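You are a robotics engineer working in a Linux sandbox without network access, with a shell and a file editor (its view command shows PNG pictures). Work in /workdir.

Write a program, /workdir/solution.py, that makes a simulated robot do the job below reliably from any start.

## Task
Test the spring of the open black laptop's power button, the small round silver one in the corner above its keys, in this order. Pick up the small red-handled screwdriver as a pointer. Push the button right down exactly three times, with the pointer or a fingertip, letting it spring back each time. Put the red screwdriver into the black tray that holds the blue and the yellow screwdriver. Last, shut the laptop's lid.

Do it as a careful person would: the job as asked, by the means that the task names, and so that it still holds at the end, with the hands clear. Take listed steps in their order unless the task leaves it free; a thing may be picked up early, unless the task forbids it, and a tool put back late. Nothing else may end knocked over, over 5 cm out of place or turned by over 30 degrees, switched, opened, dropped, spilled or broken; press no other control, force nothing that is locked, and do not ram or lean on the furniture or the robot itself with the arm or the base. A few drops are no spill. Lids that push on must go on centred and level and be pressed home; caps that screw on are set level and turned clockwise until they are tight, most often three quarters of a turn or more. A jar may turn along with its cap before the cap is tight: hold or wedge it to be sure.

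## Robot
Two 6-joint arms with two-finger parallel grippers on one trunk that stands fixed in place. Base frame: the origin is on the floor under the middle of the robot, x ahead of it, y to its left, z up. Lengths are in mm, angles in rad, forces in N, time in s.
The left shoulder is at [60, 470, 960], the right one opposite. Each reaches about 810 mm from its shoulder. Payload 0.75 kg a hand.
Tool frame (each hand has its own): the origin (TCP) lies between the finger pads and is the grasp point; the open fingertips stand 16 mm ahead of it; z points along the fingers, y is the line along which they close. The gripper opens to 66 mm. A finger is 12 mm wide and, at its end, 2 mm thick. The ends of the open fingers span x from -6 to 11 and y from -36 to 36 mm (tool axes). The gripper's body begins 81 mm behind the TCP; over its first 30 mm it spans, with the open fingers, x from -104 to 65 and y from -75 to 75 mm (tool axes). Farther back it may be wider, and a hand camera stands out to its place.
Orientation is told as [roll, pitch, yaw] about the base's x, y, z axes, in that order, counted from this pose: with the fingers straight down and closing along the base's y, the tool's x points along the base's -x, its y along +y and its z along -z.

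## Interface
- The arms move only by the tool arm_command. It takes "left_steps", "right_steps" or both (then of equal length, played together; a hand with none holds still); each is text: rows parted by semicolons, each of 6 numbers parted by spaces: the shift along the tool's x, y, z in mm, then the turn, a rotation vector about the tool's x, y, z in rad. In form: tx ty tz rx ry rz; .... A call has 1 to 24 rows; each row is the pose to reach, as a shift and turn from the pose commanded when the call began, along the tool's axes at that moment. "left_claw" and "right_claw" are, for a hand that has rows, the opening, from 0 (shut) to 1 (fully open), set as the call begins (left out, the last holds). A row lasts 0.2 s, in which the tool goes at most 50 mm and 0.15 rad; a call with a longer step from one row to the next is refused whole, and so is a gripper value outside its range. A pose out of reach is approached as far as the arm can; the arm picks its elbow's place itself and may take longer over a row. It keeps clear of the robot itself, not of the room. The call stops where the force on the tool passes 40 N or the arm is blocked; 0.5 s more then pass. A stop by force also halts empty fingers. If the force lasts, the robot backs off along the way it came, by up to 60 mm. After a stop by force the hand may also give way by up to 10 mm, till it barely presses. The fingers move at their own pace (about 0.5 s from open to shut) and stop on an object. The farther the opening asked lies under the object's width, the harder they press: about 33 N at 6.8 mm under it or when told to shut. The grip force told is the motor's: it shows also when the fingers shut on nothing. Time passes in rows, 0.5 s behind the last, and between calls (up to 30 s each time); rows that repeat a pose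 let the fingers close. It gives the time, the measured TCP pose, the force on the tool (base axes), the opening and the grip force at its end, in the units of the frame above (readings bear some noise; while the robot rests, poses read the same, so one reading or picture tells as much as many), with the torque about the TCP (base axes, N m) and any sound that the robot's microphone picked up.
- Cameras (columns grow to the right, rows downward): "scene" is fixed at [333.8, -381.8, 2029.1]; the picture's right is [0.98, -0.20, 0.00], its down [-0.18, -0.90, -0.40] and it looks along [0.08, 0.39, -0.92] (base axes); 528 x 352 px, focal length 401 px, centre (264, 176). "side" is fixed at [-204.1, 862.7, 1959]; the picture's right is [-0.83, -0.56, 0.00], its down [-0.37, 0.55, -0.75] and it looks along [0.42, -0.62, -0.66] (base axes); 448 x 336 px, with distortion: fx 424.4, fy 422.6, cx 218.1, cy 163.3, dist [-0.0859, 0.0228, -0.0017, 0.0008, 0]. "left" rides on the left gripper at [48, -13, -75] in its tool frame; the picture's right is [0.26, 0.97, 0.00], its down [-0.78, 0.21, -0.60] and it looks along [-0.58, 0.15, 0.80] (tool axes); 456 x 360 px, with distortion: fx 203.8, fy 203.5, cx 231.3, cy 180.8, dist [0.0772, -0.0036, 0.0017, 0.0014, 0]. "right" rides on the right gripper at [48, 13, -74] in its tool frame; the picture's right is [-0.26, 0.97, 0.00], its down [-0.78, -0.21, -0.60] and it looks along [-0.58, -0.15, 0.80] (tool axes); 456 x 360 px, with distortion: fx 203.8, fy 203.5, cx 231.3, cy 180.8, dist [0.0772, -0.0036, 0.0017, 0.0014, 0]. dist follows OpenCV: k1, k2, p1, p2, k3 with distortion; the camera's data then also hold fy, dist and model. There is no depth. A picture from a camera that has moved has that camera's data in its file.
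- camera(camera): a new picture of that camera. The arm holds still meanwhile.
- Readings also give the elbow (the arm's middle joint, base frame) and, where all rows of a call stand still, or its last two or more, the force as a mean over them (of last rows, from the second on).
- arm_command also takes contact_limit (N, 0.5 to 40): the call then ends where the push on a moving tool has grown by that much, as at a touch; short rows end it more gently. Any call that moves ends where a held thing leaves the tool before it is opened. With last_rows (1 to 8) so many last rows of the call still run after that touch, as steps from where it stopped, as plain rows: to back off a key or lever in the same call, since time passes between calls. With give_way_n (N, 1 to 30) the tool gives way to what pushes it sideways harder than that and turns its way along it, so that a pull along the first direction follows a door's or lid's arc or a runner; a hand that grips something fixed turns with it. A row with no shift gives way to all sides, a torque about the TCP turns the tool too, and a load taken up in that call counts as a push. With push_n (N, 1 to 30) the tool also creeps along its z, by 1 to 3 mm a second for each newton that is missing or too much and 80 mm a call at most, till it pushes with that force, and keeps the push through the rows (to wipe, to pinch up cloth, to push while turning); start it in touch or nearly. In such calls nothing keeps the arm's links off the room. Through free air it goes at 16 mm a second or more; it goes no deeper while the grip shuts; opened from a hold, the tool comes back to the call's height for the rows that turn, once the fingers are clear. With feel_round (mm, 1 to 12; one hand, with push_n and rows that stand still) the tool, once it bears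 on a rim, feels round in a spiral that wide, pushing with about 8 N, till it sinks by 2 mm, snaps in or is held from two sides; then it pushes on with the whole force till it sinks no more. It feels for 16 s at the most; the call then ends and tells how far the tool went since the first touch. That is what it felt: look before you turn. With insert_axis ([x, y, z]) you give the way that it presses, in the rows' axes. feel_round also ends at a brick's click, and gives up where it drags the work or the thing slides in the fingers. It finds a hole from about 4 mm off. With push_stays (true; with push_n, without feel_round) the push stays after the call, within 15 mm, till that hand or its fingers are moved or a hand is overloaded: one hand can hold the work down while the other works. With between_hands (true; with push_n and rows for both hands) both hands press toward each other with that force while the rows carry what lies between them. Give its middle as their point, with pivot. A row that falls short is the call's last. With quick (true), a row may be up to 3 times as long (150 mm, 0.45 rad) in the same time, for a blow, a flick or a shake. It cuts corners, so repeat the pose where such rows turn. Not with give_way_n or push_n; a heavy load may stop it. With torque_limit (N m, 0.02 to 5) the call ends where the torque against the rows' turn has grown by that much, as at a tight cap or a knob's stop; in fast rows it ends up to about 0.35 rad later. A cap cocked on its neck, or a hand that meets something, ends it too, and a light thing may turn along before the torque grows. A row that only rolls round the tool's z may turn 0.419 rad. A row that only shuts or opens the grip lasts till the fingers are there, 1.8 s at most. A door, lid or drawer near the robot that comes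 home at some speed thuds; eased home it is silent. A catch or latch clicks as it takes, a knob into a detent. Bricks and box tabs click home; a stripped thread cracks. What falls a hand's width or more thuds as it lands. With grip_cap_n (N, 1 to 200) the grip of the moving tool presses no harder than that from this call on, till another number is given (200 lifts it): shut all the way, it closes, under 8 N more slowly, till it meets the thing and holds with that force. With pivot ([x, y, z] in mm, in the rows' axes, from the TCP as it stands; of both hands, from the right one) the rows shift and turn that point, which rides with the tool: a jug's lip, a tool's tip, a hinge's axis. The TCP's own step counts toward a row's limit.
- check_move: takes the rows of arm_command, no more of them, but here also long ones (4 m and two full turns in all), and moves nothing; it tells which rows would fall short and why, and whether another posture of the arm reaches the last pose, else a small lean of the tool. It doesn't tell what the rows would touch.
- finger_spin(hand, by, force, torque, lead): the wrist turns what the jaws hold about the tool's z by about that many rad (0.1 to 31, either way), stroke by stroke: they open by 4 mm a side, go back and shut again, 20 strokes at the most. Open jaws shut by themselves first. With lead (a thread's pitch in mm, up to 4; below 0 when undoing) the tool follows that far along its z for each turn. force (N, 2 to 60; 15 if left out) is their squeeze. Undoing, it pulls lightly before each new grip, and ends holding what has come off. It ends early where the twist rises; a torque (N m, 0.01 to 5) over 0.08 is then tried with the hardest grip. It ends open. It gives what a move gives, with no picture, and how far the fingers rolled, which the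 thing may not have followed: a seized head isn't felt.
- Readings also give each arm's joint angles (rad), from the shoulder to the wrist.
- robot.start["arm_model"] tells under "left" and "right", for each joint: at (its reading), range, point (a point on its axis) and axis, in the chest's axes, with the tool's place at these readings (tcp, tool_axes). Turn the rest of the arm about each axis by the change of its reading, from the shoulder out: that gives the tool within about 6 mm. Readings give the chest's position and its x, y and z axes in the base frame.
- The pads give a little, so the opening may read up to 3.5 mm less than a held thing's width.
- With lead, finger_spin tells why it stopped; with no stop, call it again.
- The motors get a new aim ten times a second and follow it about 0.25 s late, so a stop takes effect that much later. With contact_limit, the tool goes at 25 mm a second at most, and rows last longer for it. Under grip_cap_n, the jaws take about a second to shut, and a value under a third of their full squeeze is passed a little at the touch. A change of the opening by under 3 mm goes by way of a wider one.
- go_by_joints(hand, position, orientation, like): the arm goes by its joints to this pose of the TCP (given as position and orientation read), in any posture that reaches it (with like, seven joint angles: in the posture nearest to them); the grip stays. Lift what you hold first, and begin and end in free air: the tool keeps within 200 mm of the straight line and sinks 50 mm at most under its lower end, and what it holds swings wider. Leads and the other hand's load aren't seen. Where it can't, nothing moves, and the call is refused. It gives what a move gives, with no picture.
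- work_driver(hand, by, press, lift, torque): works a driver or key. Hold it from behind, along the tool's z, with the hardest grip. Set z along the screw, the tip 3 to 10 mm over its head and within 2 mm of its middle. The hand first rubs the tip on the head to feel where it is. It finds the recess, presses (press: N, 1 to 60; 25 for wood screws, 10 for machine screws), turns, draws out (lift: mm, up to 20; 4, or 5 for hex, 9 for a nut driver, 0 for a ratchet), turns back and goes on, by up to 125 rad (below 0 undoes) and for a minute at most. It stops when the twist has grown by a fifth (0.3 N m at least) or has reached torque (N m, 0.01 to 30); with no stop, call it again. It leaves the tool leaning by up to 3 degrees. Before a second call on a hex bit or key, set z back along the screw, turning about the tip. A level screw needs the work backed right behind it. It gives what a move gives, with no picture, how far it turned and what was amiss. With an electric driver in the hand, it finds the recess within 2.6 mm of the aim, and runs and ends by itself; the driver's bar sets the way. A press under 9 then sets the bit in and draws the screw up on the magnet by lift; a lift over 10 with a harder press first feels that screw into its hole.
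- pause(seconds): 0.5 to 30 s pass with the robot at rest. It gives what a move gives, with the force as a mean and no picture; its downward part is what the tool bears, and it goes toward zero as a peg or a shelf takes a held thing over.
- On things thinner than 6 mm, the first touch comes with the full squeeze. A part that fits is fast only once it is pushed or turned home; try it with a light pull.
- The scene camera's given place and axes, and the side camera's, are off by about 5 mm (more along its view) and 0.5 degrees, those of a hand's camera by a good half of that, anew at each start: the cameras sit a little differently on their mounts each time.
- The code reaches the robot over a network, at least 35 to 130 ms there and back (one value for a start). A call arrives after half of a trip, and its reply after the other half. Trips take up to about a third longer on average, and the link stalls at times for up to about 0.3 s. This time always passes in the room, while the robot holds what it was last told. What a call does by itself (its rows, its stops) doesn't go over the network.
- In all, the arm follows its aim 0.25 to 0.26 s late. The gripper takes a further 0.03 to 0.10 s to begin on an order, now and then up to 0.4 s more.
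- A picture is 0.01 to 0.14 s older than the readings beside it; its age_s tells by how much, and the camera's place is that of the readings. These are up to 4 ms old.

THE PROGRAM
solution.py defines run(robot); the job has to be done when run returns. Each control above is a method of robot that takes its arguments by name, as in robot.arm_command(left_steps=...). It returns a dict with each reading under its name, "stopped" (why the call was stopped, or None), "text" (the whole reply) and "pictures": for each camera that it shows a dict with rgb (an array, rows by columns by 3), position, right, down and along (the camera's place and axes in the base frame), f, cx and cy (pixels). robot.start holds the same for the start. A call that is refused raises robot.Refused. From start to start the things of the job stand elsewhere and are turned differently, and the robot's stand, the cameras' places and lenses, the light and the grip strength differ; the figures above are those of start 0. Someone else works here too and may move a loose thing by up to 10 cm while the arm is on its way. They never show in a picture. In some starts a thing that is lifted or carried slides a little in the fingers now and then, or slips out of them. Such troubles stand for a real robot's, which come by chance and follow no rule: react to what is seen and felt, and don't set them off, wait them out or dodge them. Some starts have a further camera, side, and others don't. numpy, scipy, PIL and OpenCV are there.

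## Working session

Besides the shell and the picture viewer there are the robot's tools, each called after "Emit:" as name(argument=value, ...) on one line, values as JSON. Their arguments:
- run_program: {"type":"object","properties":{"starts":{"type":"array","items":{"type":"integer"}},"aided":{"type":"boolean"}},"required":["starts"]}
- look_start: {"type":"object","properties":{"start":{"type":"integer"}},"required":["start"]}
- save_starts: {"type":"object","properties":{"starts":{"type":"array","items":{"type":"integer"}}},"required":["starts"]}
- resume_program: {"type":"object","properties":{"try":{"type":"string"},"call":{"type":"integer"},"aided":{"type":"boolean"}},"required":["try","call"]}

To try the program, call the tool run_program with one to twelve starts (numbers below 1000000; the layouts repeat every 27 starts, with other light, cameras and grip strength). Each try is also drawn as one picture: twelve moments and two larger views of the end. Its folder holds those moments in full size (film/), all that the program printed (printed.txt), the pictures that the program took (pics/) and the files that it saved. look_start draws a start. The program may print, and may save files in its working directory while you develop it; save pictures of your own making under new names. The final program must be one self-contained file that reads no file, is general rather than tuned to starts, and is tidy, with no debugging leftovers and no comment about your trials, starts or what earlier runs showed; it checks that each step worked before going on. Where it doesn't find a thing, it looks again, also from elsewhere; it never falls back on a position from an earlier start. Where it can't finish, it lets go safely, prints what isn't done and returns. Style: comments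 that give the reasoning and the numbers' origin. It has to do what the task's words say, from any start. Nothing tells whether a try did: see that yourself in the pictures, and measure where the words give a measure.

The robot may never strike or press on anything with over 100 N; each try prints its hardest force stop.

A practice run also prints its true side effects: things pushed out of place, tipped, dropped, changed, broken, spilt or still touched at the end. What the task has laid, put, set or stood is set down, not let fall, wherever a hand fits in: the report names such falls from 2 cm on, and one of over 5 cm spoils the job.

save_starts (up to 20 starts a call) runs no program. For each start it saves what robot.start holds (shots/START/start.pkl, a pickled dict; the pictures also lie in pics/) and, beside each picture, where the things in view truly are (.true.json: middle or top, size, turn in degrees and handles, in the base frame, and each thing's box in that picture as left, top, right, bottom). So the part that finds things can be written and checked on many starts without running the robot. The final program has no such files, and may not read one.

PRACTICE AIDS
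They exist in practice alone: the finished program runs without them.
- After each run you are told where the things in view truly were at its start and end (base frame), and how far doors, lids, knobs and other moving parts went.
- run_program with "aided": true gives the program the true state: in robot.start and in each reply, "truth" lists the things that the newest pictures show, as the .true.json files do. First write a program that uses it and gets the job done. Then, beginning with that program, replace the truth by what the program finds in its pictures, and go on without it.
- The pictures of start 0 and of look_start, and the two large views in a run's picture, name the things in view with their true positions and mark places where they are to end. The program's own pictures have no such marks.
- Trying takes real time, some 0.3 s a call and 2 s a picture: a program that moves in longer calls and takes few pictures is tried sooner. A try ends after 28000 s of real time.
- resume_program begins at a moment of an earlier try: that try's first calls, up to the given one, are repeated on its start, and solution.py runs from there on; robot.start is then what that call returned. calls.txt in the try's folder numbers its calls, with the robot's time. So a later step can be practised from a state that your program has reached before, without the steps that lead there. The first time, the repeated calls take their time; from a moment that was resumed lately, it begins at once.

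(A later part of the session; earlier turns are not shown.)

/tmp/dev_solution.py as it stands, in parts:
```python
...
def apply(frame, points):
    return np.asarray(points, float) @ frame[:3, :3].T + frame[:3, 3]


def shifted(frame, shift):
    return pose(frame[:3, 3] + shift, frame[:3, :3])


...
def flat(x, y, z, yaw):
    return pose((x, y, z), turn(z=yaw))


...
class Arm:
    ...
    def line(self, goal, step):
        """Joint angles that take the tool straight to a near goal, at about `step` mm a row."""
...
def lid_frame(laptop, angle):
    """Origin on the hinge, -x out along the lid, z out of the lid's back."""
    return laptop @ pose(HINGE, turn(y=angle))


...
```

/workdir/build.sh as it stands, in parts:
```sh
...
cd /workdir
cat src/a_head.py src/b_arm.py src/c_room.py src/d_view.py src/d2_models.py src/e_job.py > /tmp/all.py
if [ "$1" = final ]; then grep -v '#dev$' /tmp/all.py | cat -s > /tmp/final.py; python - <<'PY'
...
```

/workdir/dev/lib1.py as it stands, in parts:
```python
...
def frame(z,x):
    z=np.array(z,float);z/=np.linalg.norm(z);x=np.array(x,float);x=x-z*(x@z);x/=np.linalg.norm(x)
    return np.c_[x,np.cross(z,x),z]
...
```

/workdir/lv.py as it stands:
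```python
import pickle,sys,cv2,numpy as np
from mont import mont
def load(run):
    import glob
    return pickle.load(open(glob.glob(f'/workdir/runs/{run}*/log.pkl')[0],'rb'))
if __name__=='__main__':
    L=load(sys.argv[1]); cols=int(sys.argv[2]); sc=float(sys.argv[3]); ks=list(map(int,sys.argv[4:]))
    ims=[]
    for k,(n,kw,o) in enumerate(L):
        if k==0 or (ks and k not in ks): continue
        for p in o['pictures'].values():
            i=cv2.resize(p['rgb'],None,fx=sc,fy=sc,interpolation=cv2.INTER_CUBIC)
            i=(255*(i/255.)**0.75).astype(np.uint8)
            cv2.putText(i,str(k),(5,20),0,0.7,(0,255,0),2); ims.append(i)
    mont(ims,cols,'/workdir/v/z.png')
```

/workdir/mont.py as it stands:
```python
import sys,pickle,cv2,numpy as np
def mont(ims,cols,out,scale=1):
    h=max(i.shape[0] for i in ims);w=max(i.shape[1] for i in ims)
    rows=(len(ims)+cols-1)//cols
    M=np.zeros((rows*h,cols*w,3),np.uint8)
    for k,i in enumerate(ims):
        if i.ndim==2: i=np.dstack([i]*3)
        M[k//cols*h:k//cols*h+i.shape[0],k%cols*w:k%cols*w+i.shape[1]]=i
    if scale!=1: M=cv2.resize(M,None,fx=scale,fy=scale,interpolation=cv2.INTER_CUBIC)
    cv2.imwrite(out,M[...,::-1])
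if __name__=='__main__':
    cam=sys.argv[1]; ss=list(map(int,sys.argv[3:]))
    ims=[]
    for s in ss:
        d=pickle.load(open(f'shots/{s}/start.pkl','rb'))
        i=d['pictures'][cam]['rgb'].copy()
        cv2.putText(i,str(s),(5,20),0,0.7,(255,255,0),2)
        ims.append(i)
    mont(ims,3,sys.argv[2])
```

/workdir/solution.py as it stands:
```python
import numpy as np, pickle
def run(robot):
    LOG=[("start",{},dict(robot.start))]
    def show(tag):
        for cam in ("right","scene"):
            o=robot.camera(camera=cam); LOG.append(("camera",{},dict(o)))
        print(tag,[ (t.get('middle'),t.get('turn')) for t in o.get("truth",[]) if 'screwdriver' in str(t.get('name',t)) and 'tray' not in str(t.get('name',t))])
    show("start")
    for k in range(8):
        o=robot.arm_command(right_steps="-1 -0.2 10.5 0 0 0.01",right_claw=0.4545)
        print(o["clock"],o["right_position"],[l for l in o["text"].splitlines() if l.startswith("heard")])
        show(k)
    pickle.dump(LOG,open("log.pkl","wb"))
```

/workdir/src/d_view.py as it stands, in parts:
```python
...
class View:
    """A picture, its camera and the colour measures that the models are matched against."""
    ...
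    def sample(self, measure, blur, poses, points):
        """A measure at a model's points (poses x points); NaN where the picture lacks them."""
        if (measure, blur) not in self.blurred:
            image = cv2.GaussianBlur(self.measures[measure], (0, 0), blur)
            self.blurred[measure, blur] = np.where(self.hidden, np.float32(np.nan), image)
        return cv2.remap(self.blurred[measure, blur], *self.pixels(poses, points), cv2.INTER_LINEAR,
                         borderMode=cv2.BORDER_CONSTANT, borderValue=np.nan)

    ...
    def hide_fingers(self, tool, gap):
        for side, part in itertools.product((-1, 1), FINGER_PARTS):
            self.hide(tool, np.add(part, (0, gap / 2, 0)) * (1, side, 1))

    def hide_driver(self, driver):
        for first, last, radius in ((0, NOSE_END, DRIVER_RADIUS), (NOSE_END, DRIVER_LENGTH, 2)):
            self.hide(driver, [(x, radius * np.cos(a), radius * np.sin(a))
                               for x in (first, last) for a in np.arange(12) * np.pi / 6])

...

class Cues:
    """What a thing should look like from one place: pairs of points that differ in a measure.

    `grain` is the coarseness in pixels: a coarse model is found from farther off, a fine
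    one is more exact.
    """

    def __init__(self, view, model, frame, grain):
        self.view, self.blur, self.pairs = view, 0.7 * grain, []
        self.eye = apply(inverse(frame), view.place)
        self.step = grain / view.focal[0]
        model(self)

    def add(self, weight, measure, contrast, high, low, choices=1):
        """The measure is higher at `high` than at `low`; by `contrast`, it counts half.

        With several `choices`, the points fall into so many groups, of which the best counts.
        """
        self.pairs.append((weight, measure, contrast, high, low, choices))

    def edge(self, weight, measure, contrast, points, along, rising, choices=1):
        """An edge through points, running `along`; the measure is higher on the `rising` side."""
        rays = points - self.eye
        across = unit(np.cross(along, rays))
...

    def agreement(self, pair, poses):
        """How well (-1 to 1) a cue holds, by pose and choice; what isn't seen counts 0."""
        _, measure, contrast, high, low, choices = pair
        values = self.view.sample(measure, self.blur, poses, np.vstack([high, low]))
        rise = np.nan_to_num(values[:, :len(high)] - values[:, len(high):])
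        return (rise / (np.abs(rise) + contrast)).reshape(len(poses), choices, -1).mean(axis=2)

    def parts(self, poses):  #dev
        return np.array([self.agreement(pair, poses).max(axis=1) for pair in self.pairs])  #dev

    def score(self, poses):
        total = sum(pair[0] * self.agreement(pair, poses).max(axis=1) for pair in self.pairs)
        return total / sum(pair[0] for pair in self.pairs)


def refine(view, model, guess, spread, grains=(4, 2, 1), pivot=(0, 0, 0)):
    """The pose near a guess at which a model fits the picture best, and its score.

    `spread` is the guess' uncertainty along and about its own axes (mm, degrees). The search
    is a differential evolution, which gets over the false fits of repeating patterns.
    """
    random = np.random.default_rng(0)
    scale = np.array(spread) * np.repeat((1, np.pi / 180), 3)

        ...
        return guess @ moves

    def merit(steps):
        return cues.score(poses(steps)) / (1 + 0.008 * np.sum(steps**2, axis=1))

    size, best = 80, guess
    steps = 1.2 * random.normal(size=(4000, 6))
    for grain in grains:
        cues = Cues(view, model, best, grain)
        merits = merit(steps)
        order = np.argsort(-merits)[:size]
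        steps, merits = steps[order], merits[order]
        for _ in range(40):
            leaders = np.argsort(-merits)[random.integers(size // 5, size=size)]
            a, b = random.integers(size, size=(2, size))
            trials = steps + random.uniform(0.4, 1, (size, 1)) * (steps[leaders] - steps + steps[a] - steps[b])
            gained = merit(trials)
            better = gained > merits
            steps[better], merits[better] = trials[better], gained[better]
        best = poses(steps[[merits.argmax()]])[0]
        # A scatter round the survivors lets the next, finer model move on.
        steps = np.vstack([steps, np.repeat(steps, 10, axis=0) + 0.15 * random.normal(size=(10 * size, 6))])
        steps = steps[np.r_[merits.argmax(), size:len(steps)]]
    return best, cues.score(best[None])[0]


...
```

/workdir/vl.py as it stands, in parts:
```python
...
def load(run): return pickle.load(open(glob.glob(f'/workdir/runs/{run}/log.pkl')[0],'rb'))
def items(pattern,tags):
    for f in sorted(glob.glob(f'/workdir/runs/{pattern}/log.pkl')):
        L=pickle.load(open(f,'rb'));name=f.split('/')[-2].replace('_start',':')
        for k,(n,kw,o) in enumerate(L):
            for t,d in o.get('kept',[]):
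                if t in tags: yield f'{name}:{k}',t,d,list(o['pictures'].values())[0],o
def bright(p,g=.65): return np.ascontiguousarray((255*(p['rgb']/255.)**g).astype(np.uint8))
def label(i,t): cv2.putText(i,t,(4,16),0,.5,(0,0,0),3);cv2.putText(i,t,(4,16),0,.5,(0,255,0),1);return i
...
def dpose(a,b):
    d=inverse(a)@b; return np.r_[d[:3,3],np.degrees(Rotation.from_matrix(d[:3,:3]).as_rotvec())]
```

Emit:
resume_program(try="018_start26", call=10, aided=true)

```text
start 26: the program ran to its end; ended at 43 s after 26 calls; force stops 0; side effects: driver red on the floor; picture: runs/019_start26/film.png
truly, at the start (base frame, mm): precision screwdriver middle [383.0, -409.0, 887.0], turned -169.0 degrees; screwdriver tray top [442.0, -205.0, 884.0], turned -87.0 degrees; laptop lid middle [433.0, 100.0, 1017.0], turned to 85.3 degrees (shut 0.0, open 120.0); scrubbing brush middle [397.0, 600.0, 922.0], turned 0.0 degrees; edge connector strip middle [398.0, 291.0, 881.0], turned -114.0 degrees; memory board middle [489.0, 341.0, 881.0], turned 2.0 degrees; vice jaw middle [310.0, 790.0, 950.0], slid to 0.0 (shut 0.0, open 80.0); precision screwdriver middle [442.0, -243.0, 891.0], turned -90.0 degrees; coax socket middle [560.0, 338.0, 885.0], turned -38.0 degrees; vice screw bar middle [235.0, 790.0, 926.0], turned to 0.0 degrees (shut 0.0, open -200.0); screwdriver tray middle [442.0, -205.0, 900.0], turned -90.0 degrees; board fragment middle [600.0, -500.0, 884.0], turned -90.0 degrees; coax socket middle [589.0, 360.0, 885.0], turned -140.0 degrees; spray bottle trigger middle [545.0, 798.0, 1105.0], turned to -0.0 degrees (shut 0.0, open 20.0); plastic offcut middle [603.0, 355.0, 891.0], turned -76.0 degrees; precision screwdriver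 middle [442.0, -191.0, 891.0], turned -90.0 degrees
truly, at the end (base frame, mm): precision screwdriver middle [281.0, -521.0, 7.0], turned 59.0 degrees; screwdriver tray top [442.0, -205.0, 884.0], turned -87.0 degrees; laptop lid middle [433.0, 100.0, 1017.0], turned to 85.3 degrees (shut 0.0, open 120.0); precision screwdriver middle [442.0, -243.0, 891.0], turned -90.0 degrees; board fragment middle [600.0, -500.0, 884.0], turned -90.0 degrees; screwdriver tray middle [442.0, -205.0, 900.0], turned -90.0 degrees; precision screwdriver middle [442.0, -191.0, 891.0], turned -90.0 degrees; monitor socket middle [670.0, -465.0, 886.0], turned -23.0 degrees; scrubbing brush middle [397.0, 600.0, 922.0], turned 0.0 degrees; board fragment middle [567.0, -193.0, 896.0], turned 131.0 degrees; plastic offcut middle [534.0, -158.0, 922.0], turned -142.0 degrees; disk eraser switch middle [707.0, -544.0, 974.0], turned to -22.0 degrees (shut -22.0, open 22.0); flex offcut middle [589.0, -720.0, 888.0], turned 44.0 degrees; edge connector strip middle [398.0, 291.0, 881.0], turned -114.0 degrees; plastic gear middle [617.0, -195.0, 892.0], turned -91.0 degrees; tuner can middle [585.0, -166.0, 888.0], turned -86.0 degrees
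truly, parts that move: laptop lid turns from 0 (shut) to 120 (open) degrees: 85.3 at the start, 85.3 to 85.3 on the way, 85.3 at the end; vice jaw slides from 0 (shut) to 80 (open) mm: 0 at the start, 0 to 0 on the way, 0 at the end; vice screw bar turns from 0 (shut) to -200 (open) degrees: 0 at the start, 0 to 0 on the way, 0 at the end; spray bottle trigger turns from 0 (shut) to 20 (open) degrees: -0 at the start, -0 to -0 on the way, -0 at the end; disk eraser switch turns from -22 (shut) to 22 (open) degrees: -22 at the start, -22 to -22 on the way, -22 at the end
start [(None, None), (None, None), (None, None)]
36.4 [383.6, -454.7, 993.8] []
0 [(None, None), (None, None), (None, None)]
37.2 [383.6, -454.5, 986.7] []
1 [(None, None), (None, None), (None, None)]
38.1 [384.0, -452.7, 978.3] []
2 [(None, None), (None, None), (None, None)]
38.9 [385.0, -452.5, 968.2] []
3 [(None, None), (None, None), (None, None)]
39.8 [385.0, -451.2, 957.6] []
4 [(None, None), (None, None), (None, None)]
40.8 [385.5, -449.6, 947.0] []
5 [(None, None), (None, None), (None, None)]
41.6 [386.1, -449.4, 936.9] ['heard: thud']
6 [(None, None), (None, None), (None, None)]
42.5 [387.3, -448.1, 926.6] []
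7 [(None, None), (None, None), (None, None)]
```

```bash
cd /workdir; export OMP_NUM_THREADS=1 OPENBLAS_NUM_THREADS=1; cp /tmp/dev_solution.py solution.py; python - <<'E'
from vl import *
L=load('019_start26')
for k,(n,kw,o) in enumerate(L):
    t=[x for x in o.get('truth',[]) or [] if 'precision' in str(x)]
    if k==1: print(t)
    print(k,[[v for a,v in x.items() if a.startswith(('middle','turn'))] for x in t])
E
python lv.py 019_start26 4 1 1 3 5 7 9 11 13 15
```

```text
0 [[], [], []]
[{'name': 'precision screwdriver', 'centre': [383.0, -409.0, 887.0], 'size': [13.0, 154.0, 13.0], 'yaw': -169.0, 'tilt': 0, 'foot_top_z': [880.0, 893.0]}, {'name': 'precision screwdriver', 'centre': [442.0, -243.0, 891.0], 'size': [13.0, 154.0, 13.0], 'yaw': -90.0, 'tilt': 0, 'foot_top_z': [884.0, 897.0]}, {'name': 'precision screwdriver', 'centre': [442.0, -191.0, 891.0], 'size': [13.0, 154.0, 13.0], 'yaw': -90.0, 'tilt': 0, 'foot_top_z': [884.0, 897.0]}]
1 [[], [], []]
2 [[], [], []]
3 [[], [], []]
4 [[], [], []]
5 [[], [], []]
6 [[], [], []]
7 [[], [], []]
8 [[], [], []]
9 [[], [], []]
10 [[], [], []]
11 [[], [], []]
12 [[], [], []]
13 [[], [], []]
14 [[], [], []]
15 [[], [], []]
16 [[], [], []]
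17 [[], [], []]
18 [[], [], []]
```

View /workdir/v/z.png

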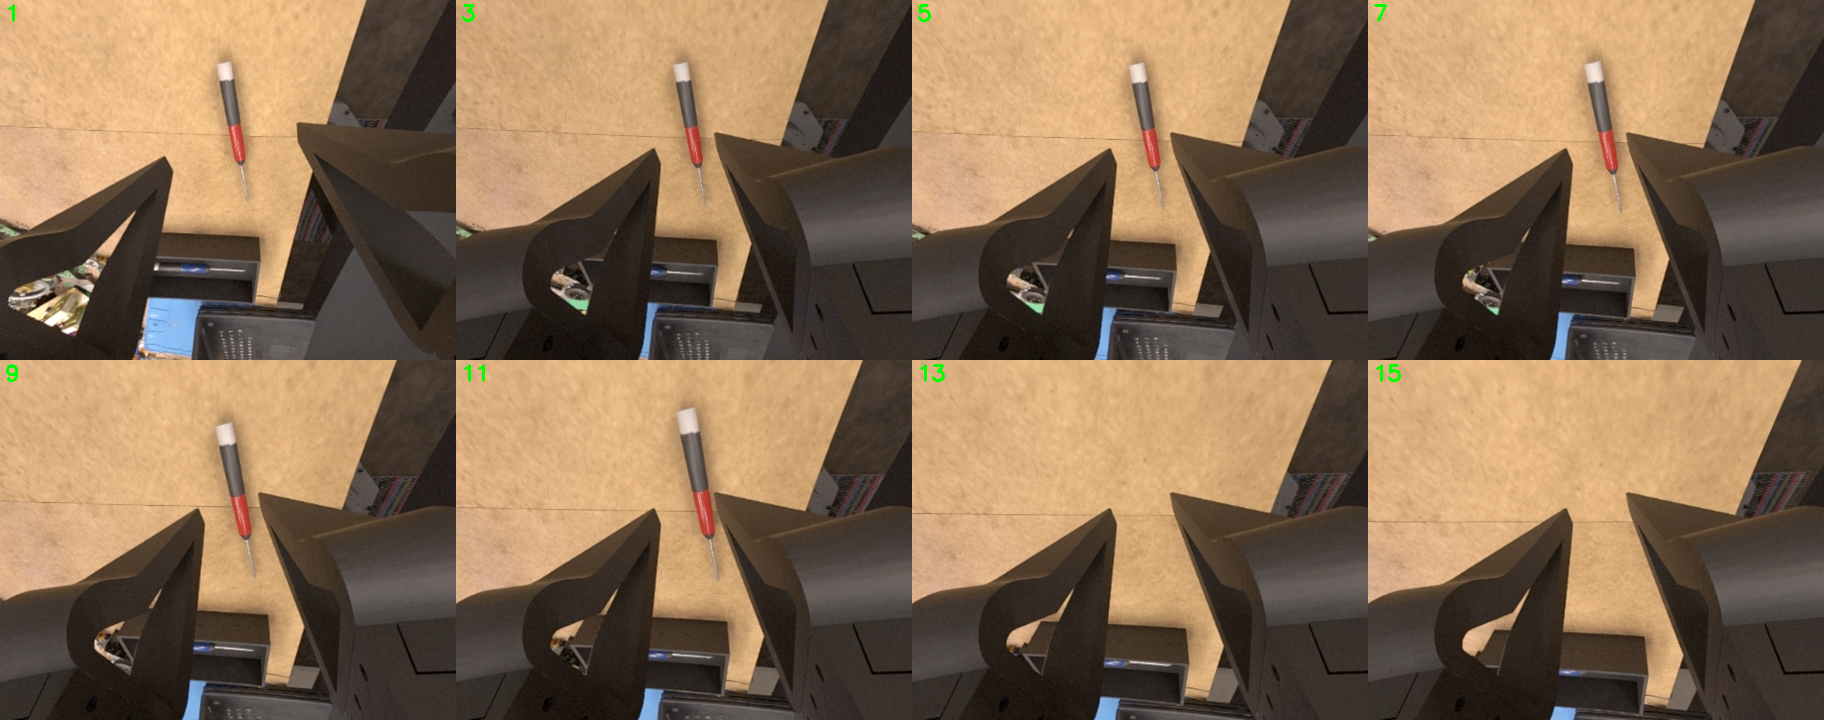

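```bash
cd /workdir; sed -n '/pointer/,$p' runs/018_start3/notes.txt | grep -v " off \|held" | head -32 | cut -c1-130; echo; sed -n '/laying/,$p' runs/018_start9/notes.txt | head -60 | cut -c1-200
```

```text
[25] pointer (60 25 -30 13.31)
[25] travel right 4 4.64 [ 417.8 -161.4  988.5]
[29] homing 110 t=73 at [ 416.5 -164.1  986.3] err [-1.3 -2.7 -2.2] ang 0.8 qerr [ -1  -6  10  -1 -10  -9] bias [ 1 -1 -4 -2 -3  5
[30]    locate the laptop 0.46 [468.9 -76.4 883.2] [-3.8  0.5  3.4]
[30]    cap [-46.2 -90.9  55.8]
[30] pointer (60 30 -50 14.88)
[31] homing 90 t=76 at [ 412.5 -136.9  966.6] err [ 0.1 -1.7 -1. ] ang 0.8 qerr [ 0 -3  4 -8 -9 -5] bias [ 1  0 -5  1  0  7] F [-9
[32]    locate the laptop 0.32 [476.2 -73.5 888.6] [-3.1 -0.7  3.3]
[32]    cap [-46.1 -72.6  39.3]
[33] homing 50 t=78 at [ 433.9 -103.9  953.2] err [ 0.1 -0.9 -1.2] ang 0.6 qerr [  2  -1   2   0 -12  -2] bias [ 0  0 -6  1  5  8]
[34]    locate the laptop 0.29 [474.3 -72.6 890. ] [-3.1 -0.8  3.3]
[34]    cap [-21.  -40.8  25.9]
[35] homing 20 t=81 at [443.8 -81.4 942.2] err [-0.1 -1.9 -1.5] ang 0.4 qerr [-2 -1  5 -7 -6  5] bias [ 1  1 -8  4  8  8] F [-10.2
[36]    locate the laptop 0.26 [473.4 -72.2 891.4] [-3.4 -0.6  3.3]
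[36]    cap [ -9.2 -18.3  14.1]
[37] homing 0 t=83 at [450.6 -63.8 936.1] err [-0.5  0.3 -1. ] ang 0.2 qerr [ 2  3  2  9  0 -7] bias [ 1 -1 -9  0  8 10] F [-10.0,
[38]    locate the laptop 0.22 [472.6 -72.5 893. ] [-4.8 -0.6  1.8]
[42] find the laptop 0.46 [477.6 -71.3 906.1] 3.64
[42] pointer (60 30 -50 14.62)
[43] homing 110 t=93 at [ 412.3 -150.9  991.7] err [-1.1  1.  -1. ] ang 0.1 qerr [ 5  1  0  0 -6  1] bias [-1  3 -7  6  8  3] F [1
[44]    locate the laptop 0.51 [474.7 -77.5 887.5] [-3.5 -0.2  2.8]
[44]    cap [-44.9 -81.8  63.3]
[44] pointer (65 25 -40 12.01)
[45] homing 90 t=95 at [ 425.2 -149.2  968. ] err [ 0.3 -1.   0.8] ang 0.3 qerr [-5 -2  1  2  6 -2] bias [ 1  3 -8  5  6  4] F [-1
[46]    locate the laptop 0.42 [470.6 -74.  883.8] [-3.7  0.2  3.3]
[46]    cap [-32.7 -79.8  40.1]
[47] homing 50 t=98 at [ 436.5 -112.9  949.5] err [ 0.8 -0.9 -0.9] ang 0.3 qerr [ -1   3   3  16  -1 -12] bias [ 1  2 -9 -2  6  9]
[48]    locate the laptop 0.39 [470.1 -72.  886.4] [-3.7 -0.   3.5]
[48]    cap [-19.3 -45.6  21.5]
[49] homing 20 t=101 at [446.2 -84.3 941.8] err [ 1.   0.5 -0.3] ang 0.4 qerr [  1   3  -6 -10  -4  16] bias [ 1  1 -6  2  8  2] F
[50]    locate the laptop 0.37 [470.4 -71.  888.8] [-3.7 -0.3  3.3]
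[50]    cap [ -7.9 -17.8  13.5]

[48]    laying (180 0 0 16.87)
[48] travel right 3 -21.27 [ 530.8 -251.7  999.7]
[50] homing 100 t=100 at [ 528.2 -252.9  998.7] err [-2.6 -1.2 -1. ] ang 0.9 qerr [-2  2  1  0 11 -3] bias [ 0  3 -6  9  5 -3] F [-26.9, -12.7, -10.2] gap 11.9
[51]    held 0.59 [36.1  0.3  5.9] [-0.4 11.3]
[51]    locate the tray 0.28 [ 484.3 -238.5  877.1] [-1.4 -1.1 -4.4]
[51]    laying (180 0 0 18.01)
[51]    off 20.46
[52] homing 100 t=102 at [ 508.4 -256.5 1000. ] err [-1.1  1.5 -0.2] ang 0.6 qerr [ 1  5 -8  8  7 -1] bias [ 0  1 -3  6  2 -3] F [-29.6, -13.2, -11.6] gap 11.9
[53]    held 0.60 [35.9  0.1  5.6] [-0.5 11.3]
[53]    locate the tray 0.23 [ 485.9 -237.8  876.1] [ 1.9 -1.  -4.2]
[53]    laying (180 0 0 17.73)
[53]    off 3.15
[53]    laying (180 0 0 17.73)
[54] homing 55 t=105 at [ 527.9 -250.8  957.4] err [ 0.3 -0.   3.5] ang 0.5 qerr [-1 -4 -4  2  1 -7] bias [ 0  2 -1  5  2  0] F [-6.1, -1.7, 2.3] gap 11.9
[55]    held 0.55 [35.7  0.1  7. ] [-0.4 11.1]
[55]    locate the tray 0.23 [ 483.9 -238.4  875.7] [ 1.7 -1.2 -4.1]
[55]    laying (180 0 0 18.04)
[55]    off 2.28
[55]    laying (180 0 0 18.04)
[56] homing 20 t=108 at [ 525.5 -251.9  915.1] err [-0.5 -0.7 -4.7] ang 0.6 qerr [-2 10  1  2 -1 -5] bias [ 0 -2 -2  5  2  2] F [20.8, 8.6, 0.3] gap 11.9
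[57]    held 0.56 [36.   0.3  6.4] [-0.4 11.1]
[57]    locate the tray 0.19 [ 483.2 -239.   876. ] [ 1.9 -0.8 -4.5]
[57]    laying (180 0 0 18.09)
[57]    off 1.97
[57]    laying (180 0 0 18.09)
[59]    stroke 905.50 -1.26 3 [-8.6, -4.7, 1.5]
[60]    stroke 901.90 0.09 3 [-4.8, -2.4, 3.8]
[61]    stroke 901.50 3.36 3 [-11.1, -4.7, 4.5]
[62]    stroke 901.30 6.00 3 [-23.2, -9.5, 4.5]
[62] down t=117 at [ 524.4 -252.7  901.3] err [-0.6 -0.8  1.8] ang 0.9 qerr [ -3   9 -20   1  23   9] bias [ 0 -2 -4  5  4  2] F [-23.2, -9.5, 4.5] gap 11.9
[63]    held 0.54 [35.9  0.3  5.8] [-0.4 12. ]
[63]    locate the tray 0.16 [ 483.2 -239.2  876.7] [ 0.1 -0.7 -4.3]
[63] inside [ 76.4 -10.2  12.3] [-77.6  -8.8  11.5]
[68] look_at [ 482.9 -239.6  876. ] 300 75 0
[68] travel right 2 -1.59 [ 456.2 -349.5 1071.9]
[72] inspect 0.49 [ 489.4 -236.5  876.7]
[72] stowed 0.62
[72] inside [ 71.  -10.8  14.7] [-82.9 -10.3  12. ]
[72] travel right 2 -104.10 [ 310.1 -470.  1110.1]
[75] find the laptop 0.50 [465.4 -78.8 904.8] 3.32
[75] travel left 2 -21.22 [ 518.5  265.3 1093.8]
[78] behind t=158 at [ 522.1  176.1 1092.1] err [-1.6  0.6 -1.7] ang 0.8 qerr [ -2  -3   7  11  -3 -10] bias [ 1  3 -5 -8  4  3] F [-13.2, 5.4, -2.4] gap 0.0
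[87]    stroke 938.90 11.68 3 [1.9, 7.4, 23.8]
[88]    stroke 938.80 14.31 3 [-7.3, 10.6, 21.4]
[88] closed True t=195 at [391.7 163.5 938.8] err [2.  0.  6.5] ang 1.5 qerr [  5 -13   3 -18  -8  13] bias [ 1  3 -5 -8  4  3] F [-7.3, 10.6, 21.4] gap 0.0
[90] travel left 2 -81.97 [ 310.1  470.  1110.1]
[94] keys 0.05
```

```bash
cd /workdir; export OMP_NUM_THREADS=1 OPENBLAS_NUM_THREADS=1; python - <<'E'
import re
p='src/d_view.py'; s=open(p).read()
s=s.replace('''    `grain` is the coarseness in pixels: a coarse model is found from farther off, a fine
    one is more exact.
    """

    def __init__(self, view, model, frame, grain):
        self.view, self.blur, self.pairs = view, 0.7 * grain, []
        self.eye = apply(inverse(frame), view.place)
        self.step = grain / view.focal[0]
        model(self)
''','''    `grain` is the coarseness in pixels: a coarse model is found from farther off, a fine
    one is more exact. In a `close` look the fingers may hide much of the thing, so there
    each cue is judged by its visible part, down to a quarter.
    """

    def __init__(self, view, model, frame, grain, close=False):
        self.view, self.blur, self.pairs = view, 0.7 * grain, []
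        self.eye = apply(inverse(frame), view.place)
        self.step = grain / view.focal[0]
        model(self)
        self.shares = [max(0.25, np.isfinite(self.rises(pair, frame[None])).mean()) if close else 1
                       for pair in self.pairs]
''')
s=s.replace('''    def agreement(self, pair, poses):
        """How well (-1 to 1) a cue holds, by pose and choice; what isn't seen counts 0."""
        _, measure, contrast, high, low, choices = pair
        values = self.view.sample(measure, self.blur, poses, np.vstack([high, low]))
        rise = np.nan_to_num(values[:, :len(high)] - values[:, len(high):])
        return (rise / (np.abs(rise) + contrast)).reshape(len(poses), choices, -1).mean(axis=2)
''','''    def rises(self, pair, poses):
        values = self.view.sample(pair.measure, self.blur, poses, np.vstack([pair.high, pair.low]))
        return np.subtract(*np.hsplit(values, 2))

    def agreement(self, pair, poses):
        """How well (-1 to 1) a cue holds, by pose and choice; what isn't seen counts 0."""
        rise = np.nan_to_num(self.rises(pair, poses))
        return (rise / (np.abs(rise) + pair.contrast)).reshape(len(poses), pair.choices, -1).mean(axis=2)
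''')
s=s.replace("self.pairs.append((weight, measure, contrast, high, low, choices))","self.pairs.append(Pair(weight, measure, contrast, high, low, choices))")
s=s.replace('''class Cues:
''','''Pair = namedtuple("Pair", "weight measure contrast high low choices")


class Cues:
''')
s=s.replace('''self.agreement(pair, poses).max(axis=1) for pair in self.pairs])  #dev''','''self.agreement(pair, poses).max(axis=1) / share for pair, share in zip(self.pairs, self.shares)])  #dev''')
s=s.replace('''        total = sum(pair[0] * self.agreement(pair, poses).max(axis=1) for pair in self.pairs)
        return total / sum(pair[0] for pair in self.pairs)''','''        total = sum(pair.weight / share * self.agreement(pair, poses).max(axis=1)
                    for pair, share in zip(self.pairs, self.shares))
        return total / sum(pair.weight for pair in self.pairs)''')
s=s.replace("def refine(view, model, guess, spread, grains=(4, 2, 1), pivot=(0, 0, 0)):","def refine(view, model, guess, spread, grains=(4, 2, 1), pivot=(0, 0, 0), close=False):")
s=s.replace("cues = Cues(view, model, best, grain)\n        merits","cues = Cues(view, model, best, grain, close)\n        merits")
s=s.replace('''        # A scatter round the survivors lets the next, finer model move on.
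        steps = np.vstack([steps, np.repeat(steps, 10, axis=0) + 0.15 * random.normal(size=(10 * size, 6))])
        steps = steps[np.r_[merits.argmax(), size:len(steps)]]
''','''        # The next, finer model starts round the survivors, and once more round the guess.
        steps = np.vstack([steps[merits.argmax()], 0.3 * random.normal(size=(10 * size, 6)),
                           np.repeat(steps, 10, axis=0) + 0.15 * random.normal(size=(10 * size, 6))])
''')
open(p,'w').write(s)
E
cat > t14.py <<'E'
from vl import *
import sys
from multiprocessing import Pool
T={t.name:t for t in (DRIVER,TRAY,LAPTOP)}
def one(a):
    name,t,d,p,o=a
    th=T[d['thing']]
    v=View(p,True)
    if d['held'] is not None: v.hide_driver(d['tool']@d['held'])
    v.hide_fingers(d['tool'],d['gap'])
    sp=d['spread']
    def loc(g): return refine(v,th.detail,g,(sp,sp,5,3,3,3),pivot=apply(inverse(g),d['tool'][:3,3]),close=True)
    f,s=loc(d['guess'])
    c=Cues(v,th.detail,f,1,True)
    rng=np.random.default_rng(1); bad=[]
    for k in range(3):
        a=rng.uniform(0,6.28); r=(25,45,70)[k]
        g=shifted(d['guess'],(r*np.cos(a),r*np.sin(a),0))@flat(0,0,0,rng.normal()*.1)
        f2,s2=loc(g)
        e=np.linalg.norm(f2[:3,3]-f[:3,3])
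        bad.append(s2 if e>8 else -1)
    return name,th.name,d['score'],s,dpose(d['found'],f),c.parts(f[None]).ravel(),np.array(c.shares),np.array(bad)
if __name__=='__main__':
    A=[a for pat in sys.argv[2:] for a in items(pat,['locate']) if sys.argv[1] in a[2]['thing']]
    with Pool(4) as P: R=P.map(one,A)
    for r in R: print(r[0],'%.2f -> %.2f'%r[2:4],np.round(r[4],1),r[5],r[6][[0,-1]],r[7])
E
nproc; python t14.py laptop '018*' | cut -c1-150
```

```text
1
018:0:27 0.44 -> 0.44 [-0.1 -0.3  0.1 -0.  -0.  -0.1] [0.4  0.35 0.77 0.39] [1. 1.] [-1 -1 -1]
018:0:29 0.16 -> 0.18 [-0.  -0.   0.1 -0.  -0.1 -0. ] [0.15 0.12 0.38 0.18] [0.79 1.  ] [-1.    0.15  0.11]
018:0:35 0.48 -> 0.48 [ 0.   0.1 -0.  -0.   0.   0. ] [0.47 0.4  0.78 0.38] [1. 1.] [-1.   -1.    0.27]
018:0:37 0.27 -> 0.32 [-0.1 -0.2  0.1 -0.1 -0.  -0. ] [0.25 0.23 0.73 0.36] [0.73 0.83] [-1.    0.19  0.11]
018:0:39 0.27 -> 0.33 [-0.1 -0.3  0.2 -0.   0.  -0. ] [0.21 0.19 0.77 0.38] [0.64 0.96] [-1.    0.21  0.12]
018:0:41 0.23 -> 0.30 [-0.1 -0.2  0.1 -0.  -0.  -0.1] [0.19 0.17 0.71 0.33] [0.5 1. ] [-1.    0.19  0.08]
018:0:43 0.20 -> 0.24 [ 0.9  1.8 -1.1  1.9 -0.1  1.8] [0.13 0.11 0.69 0.34] [0.33 1.  ] [0.09 0.16 0.11]
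018:0:48 0.49 -> 0.49 [ 0.  -0.1  0.  -0.   0.  -0. ] [0.44 0.42 0.77 0.44] [1. 1.] [-1 -1 -1]
018:0:50 0.38 -> 0.39 [-0.  -0.1  0.1 -0.  -0.   0. ] [0.31 0.29 0.78 0.39] [0.95 1.  ] [-1.    0.21  0.13]
018:0:52 0.30 -> 0.36 [ 0.  -0.   0.1  0.  -0.   0. ] [0.25 0.23 0.77 0.41] [0.63 1.  ] [-1.    0.23  0.11]
018:0:54 0.25 -> 0.31 [-0.2 -0.3  0.1 -0.  -0.  -0.1] [0.2  0.19 0.75 0.35] [0.55 1.  ] [-1.    0.17  0.16]
018:0:56 0.20 -> 0.25 [ 0.1  0.4 -0.3 -0.   0.2  0.1] [0.13 0.12 0.71 0.31] [0.35 1.  ] [0.09 0.16 0.11]
018:0:61 0.51 -> 0.51 [-0.1 -0.1  0.1 -0.   0.  -0. ] [0.47 0.45 0.81 0.42] [1. 1.] [-1 -1 -1]
018:0:63 0.37 -> 0.39 [-0.2 -0.3  0.1 -0.  -0.  -0.1] [0.3  0.28 0.77 0.39] [0.93 1.  ] [-1.    0.22  0.12]
018:0:65 0.30 -> 0.35 [-0.  -0.   0.  -0.  -0.1 -0.2] [0.24 0.22 0.77 0.41] [0.65 1.  ] [-1.    0.21  0.13]
018:0:67 0.24 -> 0.31 [-0.3 -0.5  0.3 -0.1 -0.2 -0.4] [0.21 0.18 0.74 0.33] [0.5 1. ] [-1.    0.17  0.1 ]
018:0:69 0.21 -> 0.26 [ 0.3  0.7 -0.4  0.2  0.1  0.3] [0.14 0.11 0.73 0.36] [0.32 1.  ] [0.1  0.15 0.1 ]
018:16:29 0.53 -> 0.53 [-0.1  0.  -0.   0.  -0.  -0. ] [0.54 0.42 0.8  0.45] [1. 1.] [-1.   -1.    0.29]
018:16:31 0.43 -> 0.50 [ 0.2  0.5 -0.3  0.2 -0.1  0.1] [0.48 0.4  0.81 0.41] [0.77 1.  ] [-1 -1 -1]
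018:16:33 0.38 -> 0.49 [-0.2 -0.3  0.1 -0.   0.  -0.1] [0.46 0.42 0.79 0.41] [0.61 1.  ] [-1.    0.25  0.14]
018:16:35 0.31 -> 0.44 [-0.1 -0.2  0.1  0.  -0.  -0. ] [0.41 0.4  0.74 0.3 ] [0.51 1.  ] [-1.    0.17  0.13]
018:16:37 0.27 -> 0.42 [ 0.   0.2 -0.1 -0.   0.1  0.1] [0.39 0.35 0.71 0.32] [0.38 1.  ] [0.12 0.2  0.15]
018:16:42 0.29 -> 0.43 [ 0. -0.  0. -0.  0.  0.] [0.42 0.36 0.7  0.36] [0.41 1.  ] [0.13 0.19 0.13]
018:16:47 0.36 -> 0.49 [ 0.   0.1 -0.1  0.  -0.   0. ] [0.47 0.44 0.75 0.38] [0.56 1.  ] [0.27 0.16 0.14]
018:3:30 0.46 -> 0.46 [ 0.1  0.1 -0.1  0.   0.   0. ] [0.47 0.34 0.76 0.37] [1. 1.] [-1.    0.26  0.21]
018:3:32 0.32 -> 0.34 [-0.1 -0.2  0.1 -0.  -0.  -0. ] [0.23 0.22 0.77 0.36] [0.83 1.  ] [-1.    0.25  0.12]
018:3:34 0.29 -> 0.31 [ 0.   0.1 -0.1  0.1 -0.   0. ] [0.19 0.17 0.77 0.38] [0.84 1.  ] [-1.    0.22  0.13]
018:3:36 0.26 -> 0.29 [-0.1 -0.2  0.   0.  -0.1 -0.1] [0.16 0.14 0.77 0.37] [0.72 1.  ] [-1.    0.18  0.12]
018:3:38 0.22 -> 0.24 [ 0.   0.  -0.   0.1 -0.2  0. ] [0.1  0.09 0.71 0.32] [0.72 1.  ] [0.11 0.18 0.11]
018:3:44 0.51 -> 0.51 [-0.1 -0.2  0.1 -0.  -0.1 -0. ] [0.51 0.4  0.79 0.42] [1. 1.] [-1.   -1.    0.29]
018:3:46 0.42 -> 0.42 [ 0.1  0.2 -0.1  0.  -0.   0. ] [0.45 0.26 0.75 0.36] [1. 1.] [-1.   -1.    0.24]
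018:3:48 0.39 -> 0.39 [-0.1 -0.2  0.1 -0.1  0.  -0.1] [0.38 0.24 0.75 0.34] [1. 1.] [-1.    0.23  0.19]
018:3:50 0.37 -> 0.37 [-0.  -0.1  0.  -0.  -0.  -0. ] [0.35 0.26 0.7  0.33] [1. 1.] [0.13 0.23 0.14]
018:3:52 0.30 -> 0.30 [-0.1 -0.2  0.1 -0.  -0.  -0.1] [0.25 0.21 0.61 0.27] [1. 1.] [0.13 0.17 0.14]
018:3:57 0.30 -> 0.30 [ 0.  0.  0.  0. -0.  0.] [0.24 0.22 0.63 0.29] [1. 1.] [0.13 0.13 0.13]
018:3:61 0.31 -> 0.31 [ 0.1  0.2 -0.1  0.  -0.   0.1] [0.23 0.21 0.69 0.27] [1. 1.] [0.12 0.18 0.12]
018:5:27 0.47 -> 0.47 [ 0.  -0.1  0.1 -0.   0.   0. ] [0.47 0.36 0.76 0.37] [1. 1.] [-1.    0.22 -1.  ]
018:5:29 0.46 -> 0.46 [-0.  -0.1  0.   0.   0.   0. ] [0.47 0.36 0.76 0.36] [1. 1.] [-1.    0.26  0.26]
018:5:31 0.45 -> 0.45 [-0.1 -0.3  0.1 -0.   0.1 -0. ] [0.49 0.37 0.66 0.31] [1. 1.] [-1.    0.22  0.24]
018:5:33 0.46 -> 0.46 [-0.  0. -0. -0.  0. -0.] [0.53 0.4  0.63 0.3 ] [1. 1.] [-1.    0.22  0.24]
018:5:35 0.47 -> 0.47 [-0. -0.  0. -0.  0. -0.] [0.55 0.41 0.62 0.28] [1. 1.] [0.2  0.21 0.24]
018:5:39 0.46 -> 0.46 [-0.1 -0.1  0.  -0.   0.  -0. ] [0.54 0.39 0.63 0.25] [1. 1.] [0.2  0.19 0.23]
018:5:43 0.47 -> 0.47 [-0. -0.  0. -0. -0. -0.] [0.55 0.4  0.64 0.27] [1. 1.] [0.21 0.19 0.26]
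018:9:26 0.34 -> 0.44 [ 0.1  0.1 -0.2  0.1  0.1  0.1] [0.41 0.37 0.75 0.39] [0.58 1.  ] [-1.   -1.    0.16]
018:9:28 0.43 -> 0.43 [-0.  -0.1  0.1  0.  -0.   0. ] [0.45 0.28 0.73 0.38] [1. 1.] [-1.    0.23  0.23]
018:9:30 0.42 -> 0.42 [ 0. -0. -0.  0.  0.  0.] [0.47 0.31 0.66 0.3 ] [1. 1.] [-1.    0.22  0.22]
018:9:32 0.44 -> 0.44 [-0. -0.  0. -0.  0. -0.] [0.48 0.34 0.68 0.3 ] [1. 1.] [-1.    0.2   0.15]
018:9:34 0.40 -> 0.40 [ 0.1  0.2 -0.1  0.   0.   0. ] [0.41 0.32 0.62 0.31] [1. 1.] [0.14 0.18 0.14]
018:9:39 0.41 -> 0.41 [ 0.  0. -0. -0.  0. -0.] [0.42 0.34 0.65 0.31] [1. 1.] [0.14 0.12 0.15]
018:9:43 0.40 -> 0.40 [-0.  -0.1  0.   0.  -0.  -0. ] [0.42 0.33 0.63 0.28] [1. 1.] [-1.    0.11  0.16]
```

```bash
cd /workdir; export OMP_NUM_THREADS=1 OPENBLAS_NUM_THREADS=1; cat > t15.py <<'E'
from vl import *
want=sys.argv[1:]
ims=[]
for name,t,d,p,o in items('01[4-9]*',['locate']):
    if name not in want: continue
    im=cv2.resize(bright(p,.55)[0:230,100:420],None,fx=2,fy=2,interpolation=cv2.INTER_CUBIC)
    ims.append(label(im,name))
mont(ims,3,'v/z.png')
E
python t15.py 018:0:29 018:0:43 018:3:38 018:3:57 018:5:35 018:9:34 018:16:37 018:16:31 018:9:28
```

```text
(no output)
```

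View /workdir/v/z.png

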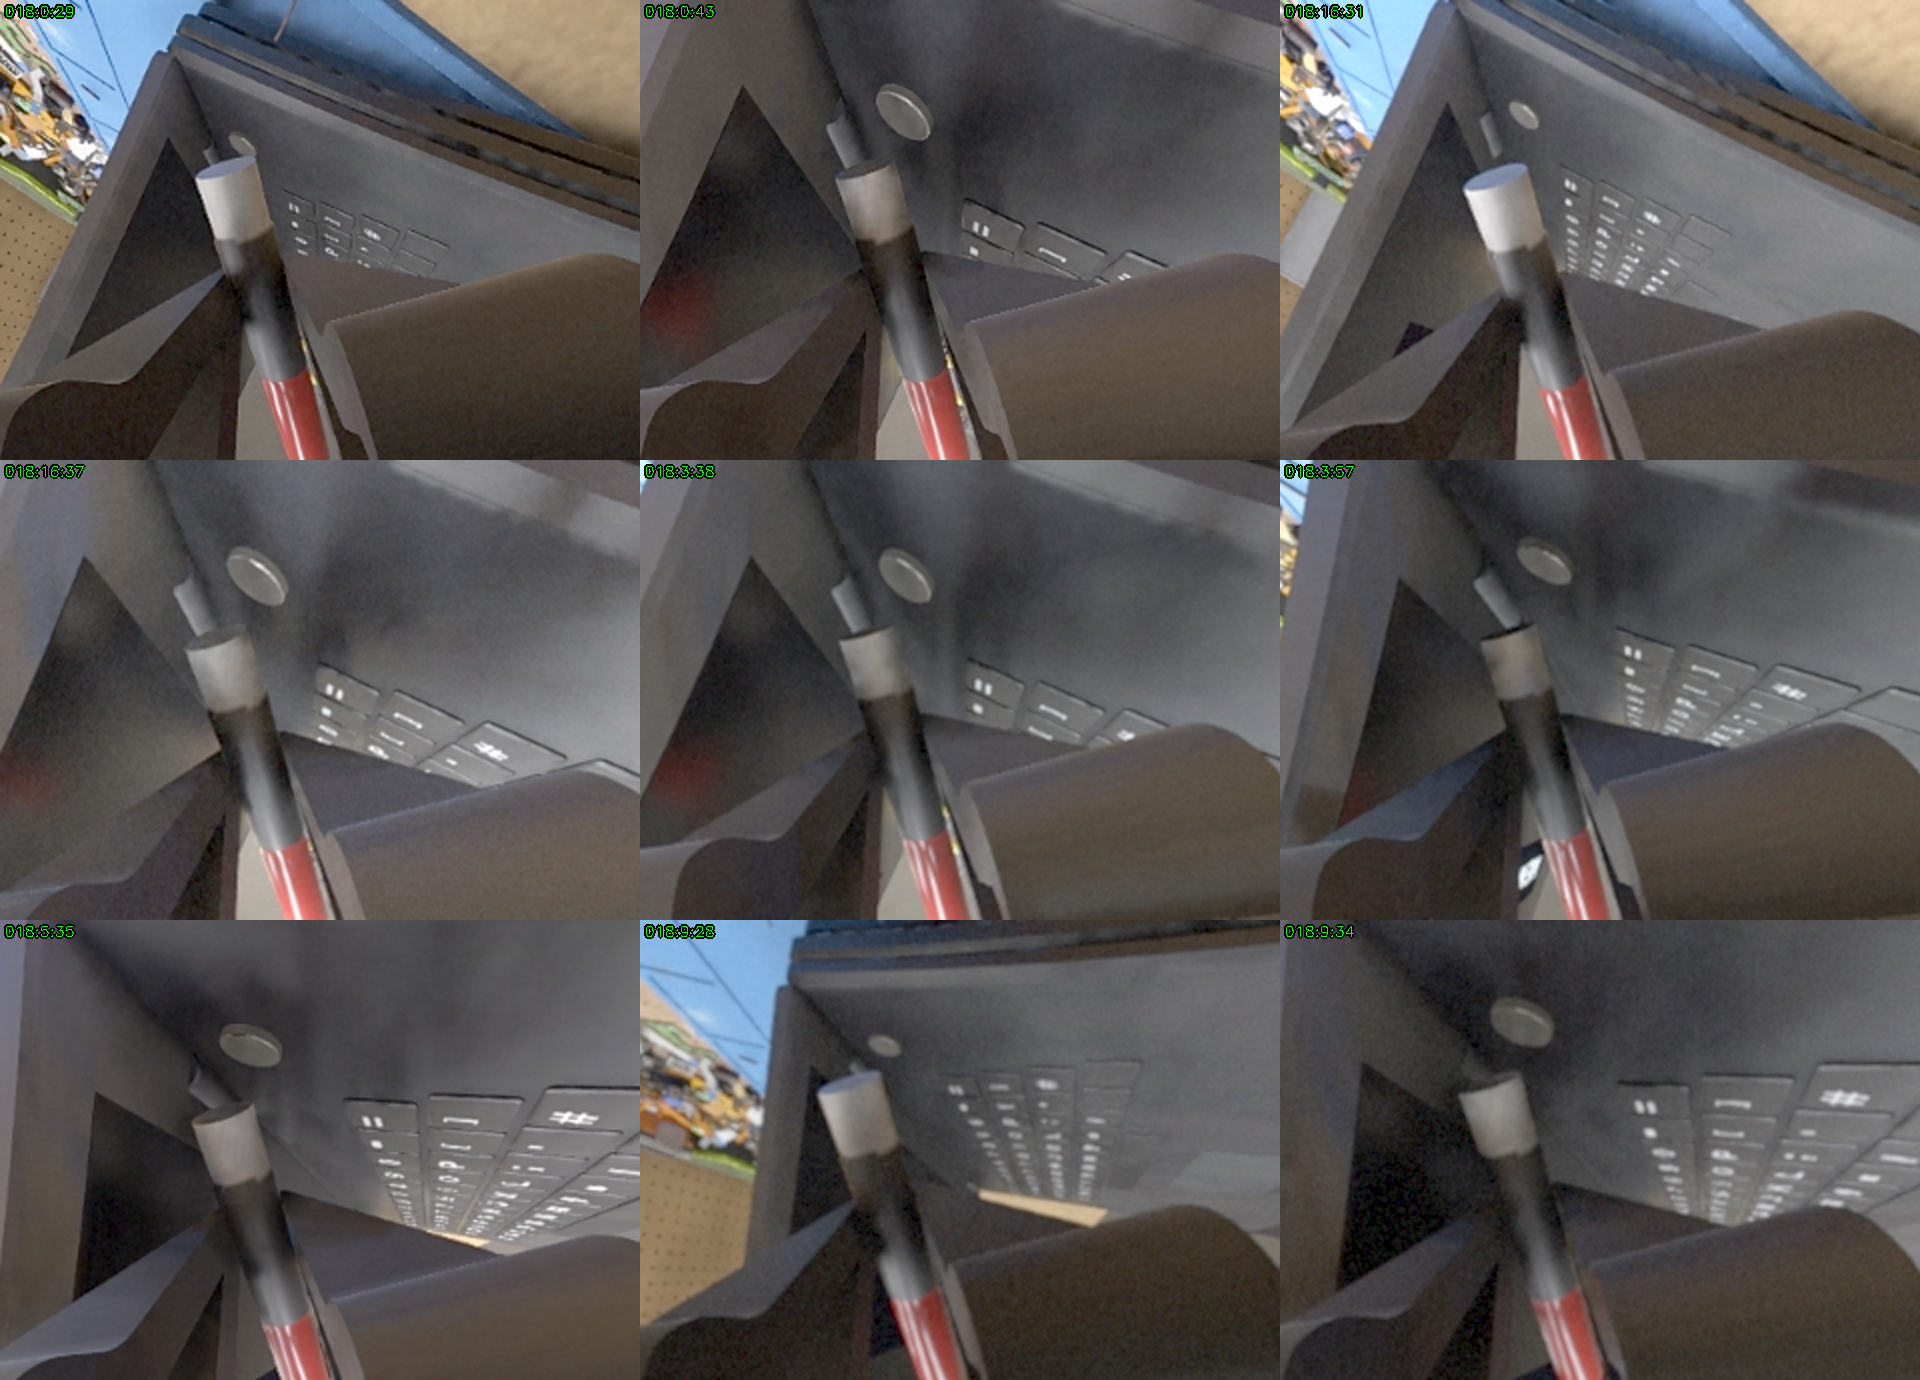

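```bash
cd /workdir; export OMP_NUM_THREADS=1 OPENBLAS_NUM_THREADS=1; cat > t16.py <<'E'
from vl import *
A=[a for a in items('01[4-8]*',['locate']) if 'laptop' in a[2]['thing'] and a[2]['score']>0.28]
print(len(A))
# rectified mean picture of the lid's front near the corner, and of the deck
def rect(frame_fn,us,vs,z):
    acc=[];
    for name,t,d,p,o in A:
        v=View(p,True)
        if d.get('held') is not None and 'tool' in d: v.hide_driver(d['tool']@d['held']); v.hide_fingers(d['tool'],d['gap'])
        else: continue
        if np.linalg.norm(v.place-d['found'][:3,3])>150: continue
        U,V=np.meshgrid(us,vs); pts=np.c_[U.ravel(),V.ravel(),np.full(U.size,z)]
        im=np.concatenate([v.sample('light',.5,frame_fn(d['found'])[None],pts[i:i+30000])[0] for i in range(0,len(pts),30000)]).reshape(U.shape)
        acc.append(im/np.nanmedian(im))
    print(len(acc)); m=np.nanmedian(acc,axis=0); return np.clip(np.nan_to_num(m)*110,0,255).astype(np.uint8)
a=rect(lambda f:lid_frame(f,LID_OPEN),np.arange(-120,10,.25),np.arange(-45,100,.25),LID_FRONT)
b=rect(lambda f:f,np.arange(-100,30,.25),np.arange(-45,100,.25),1.2)
ims=[]
for im,u0 in ((a,-120),(b,-100)):
    im=cv2.cvtColor(cv2.resize(im,None,fx=1.6,fy=1.6),cv2.COLOR_GRAY2RGB)
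    for u in range(u0,u0+131,10): cv2.line(im,(int((u-u0)*6.4),0),(int((u-u0)*6.4),12),(0,255,0)); cv2.putText(im,str(u),(int((u-u0)*6.4),24),0,.4,(0,255,0))
    for w in range(-40,100,10): cv2.line(im,(0,int((w+45)*6.4)),(12,int((w+45)*6.4)),(0,255,0)); cv2.putText(im,str(w),(14,int((w+45)*6.4)+4),0,.4,(0,255,0))
    ims.append(im)
mont(ims,2,'v/z.png')
E
python t16.py 2>&1 | grep -v Warn
```

```text
  print(len(acc)); m=np.nanmedian(acc,axis=0); return np.clip(np.nan_to_num(m)*110,0,255).astype(np.uint8)
57
33
33
```

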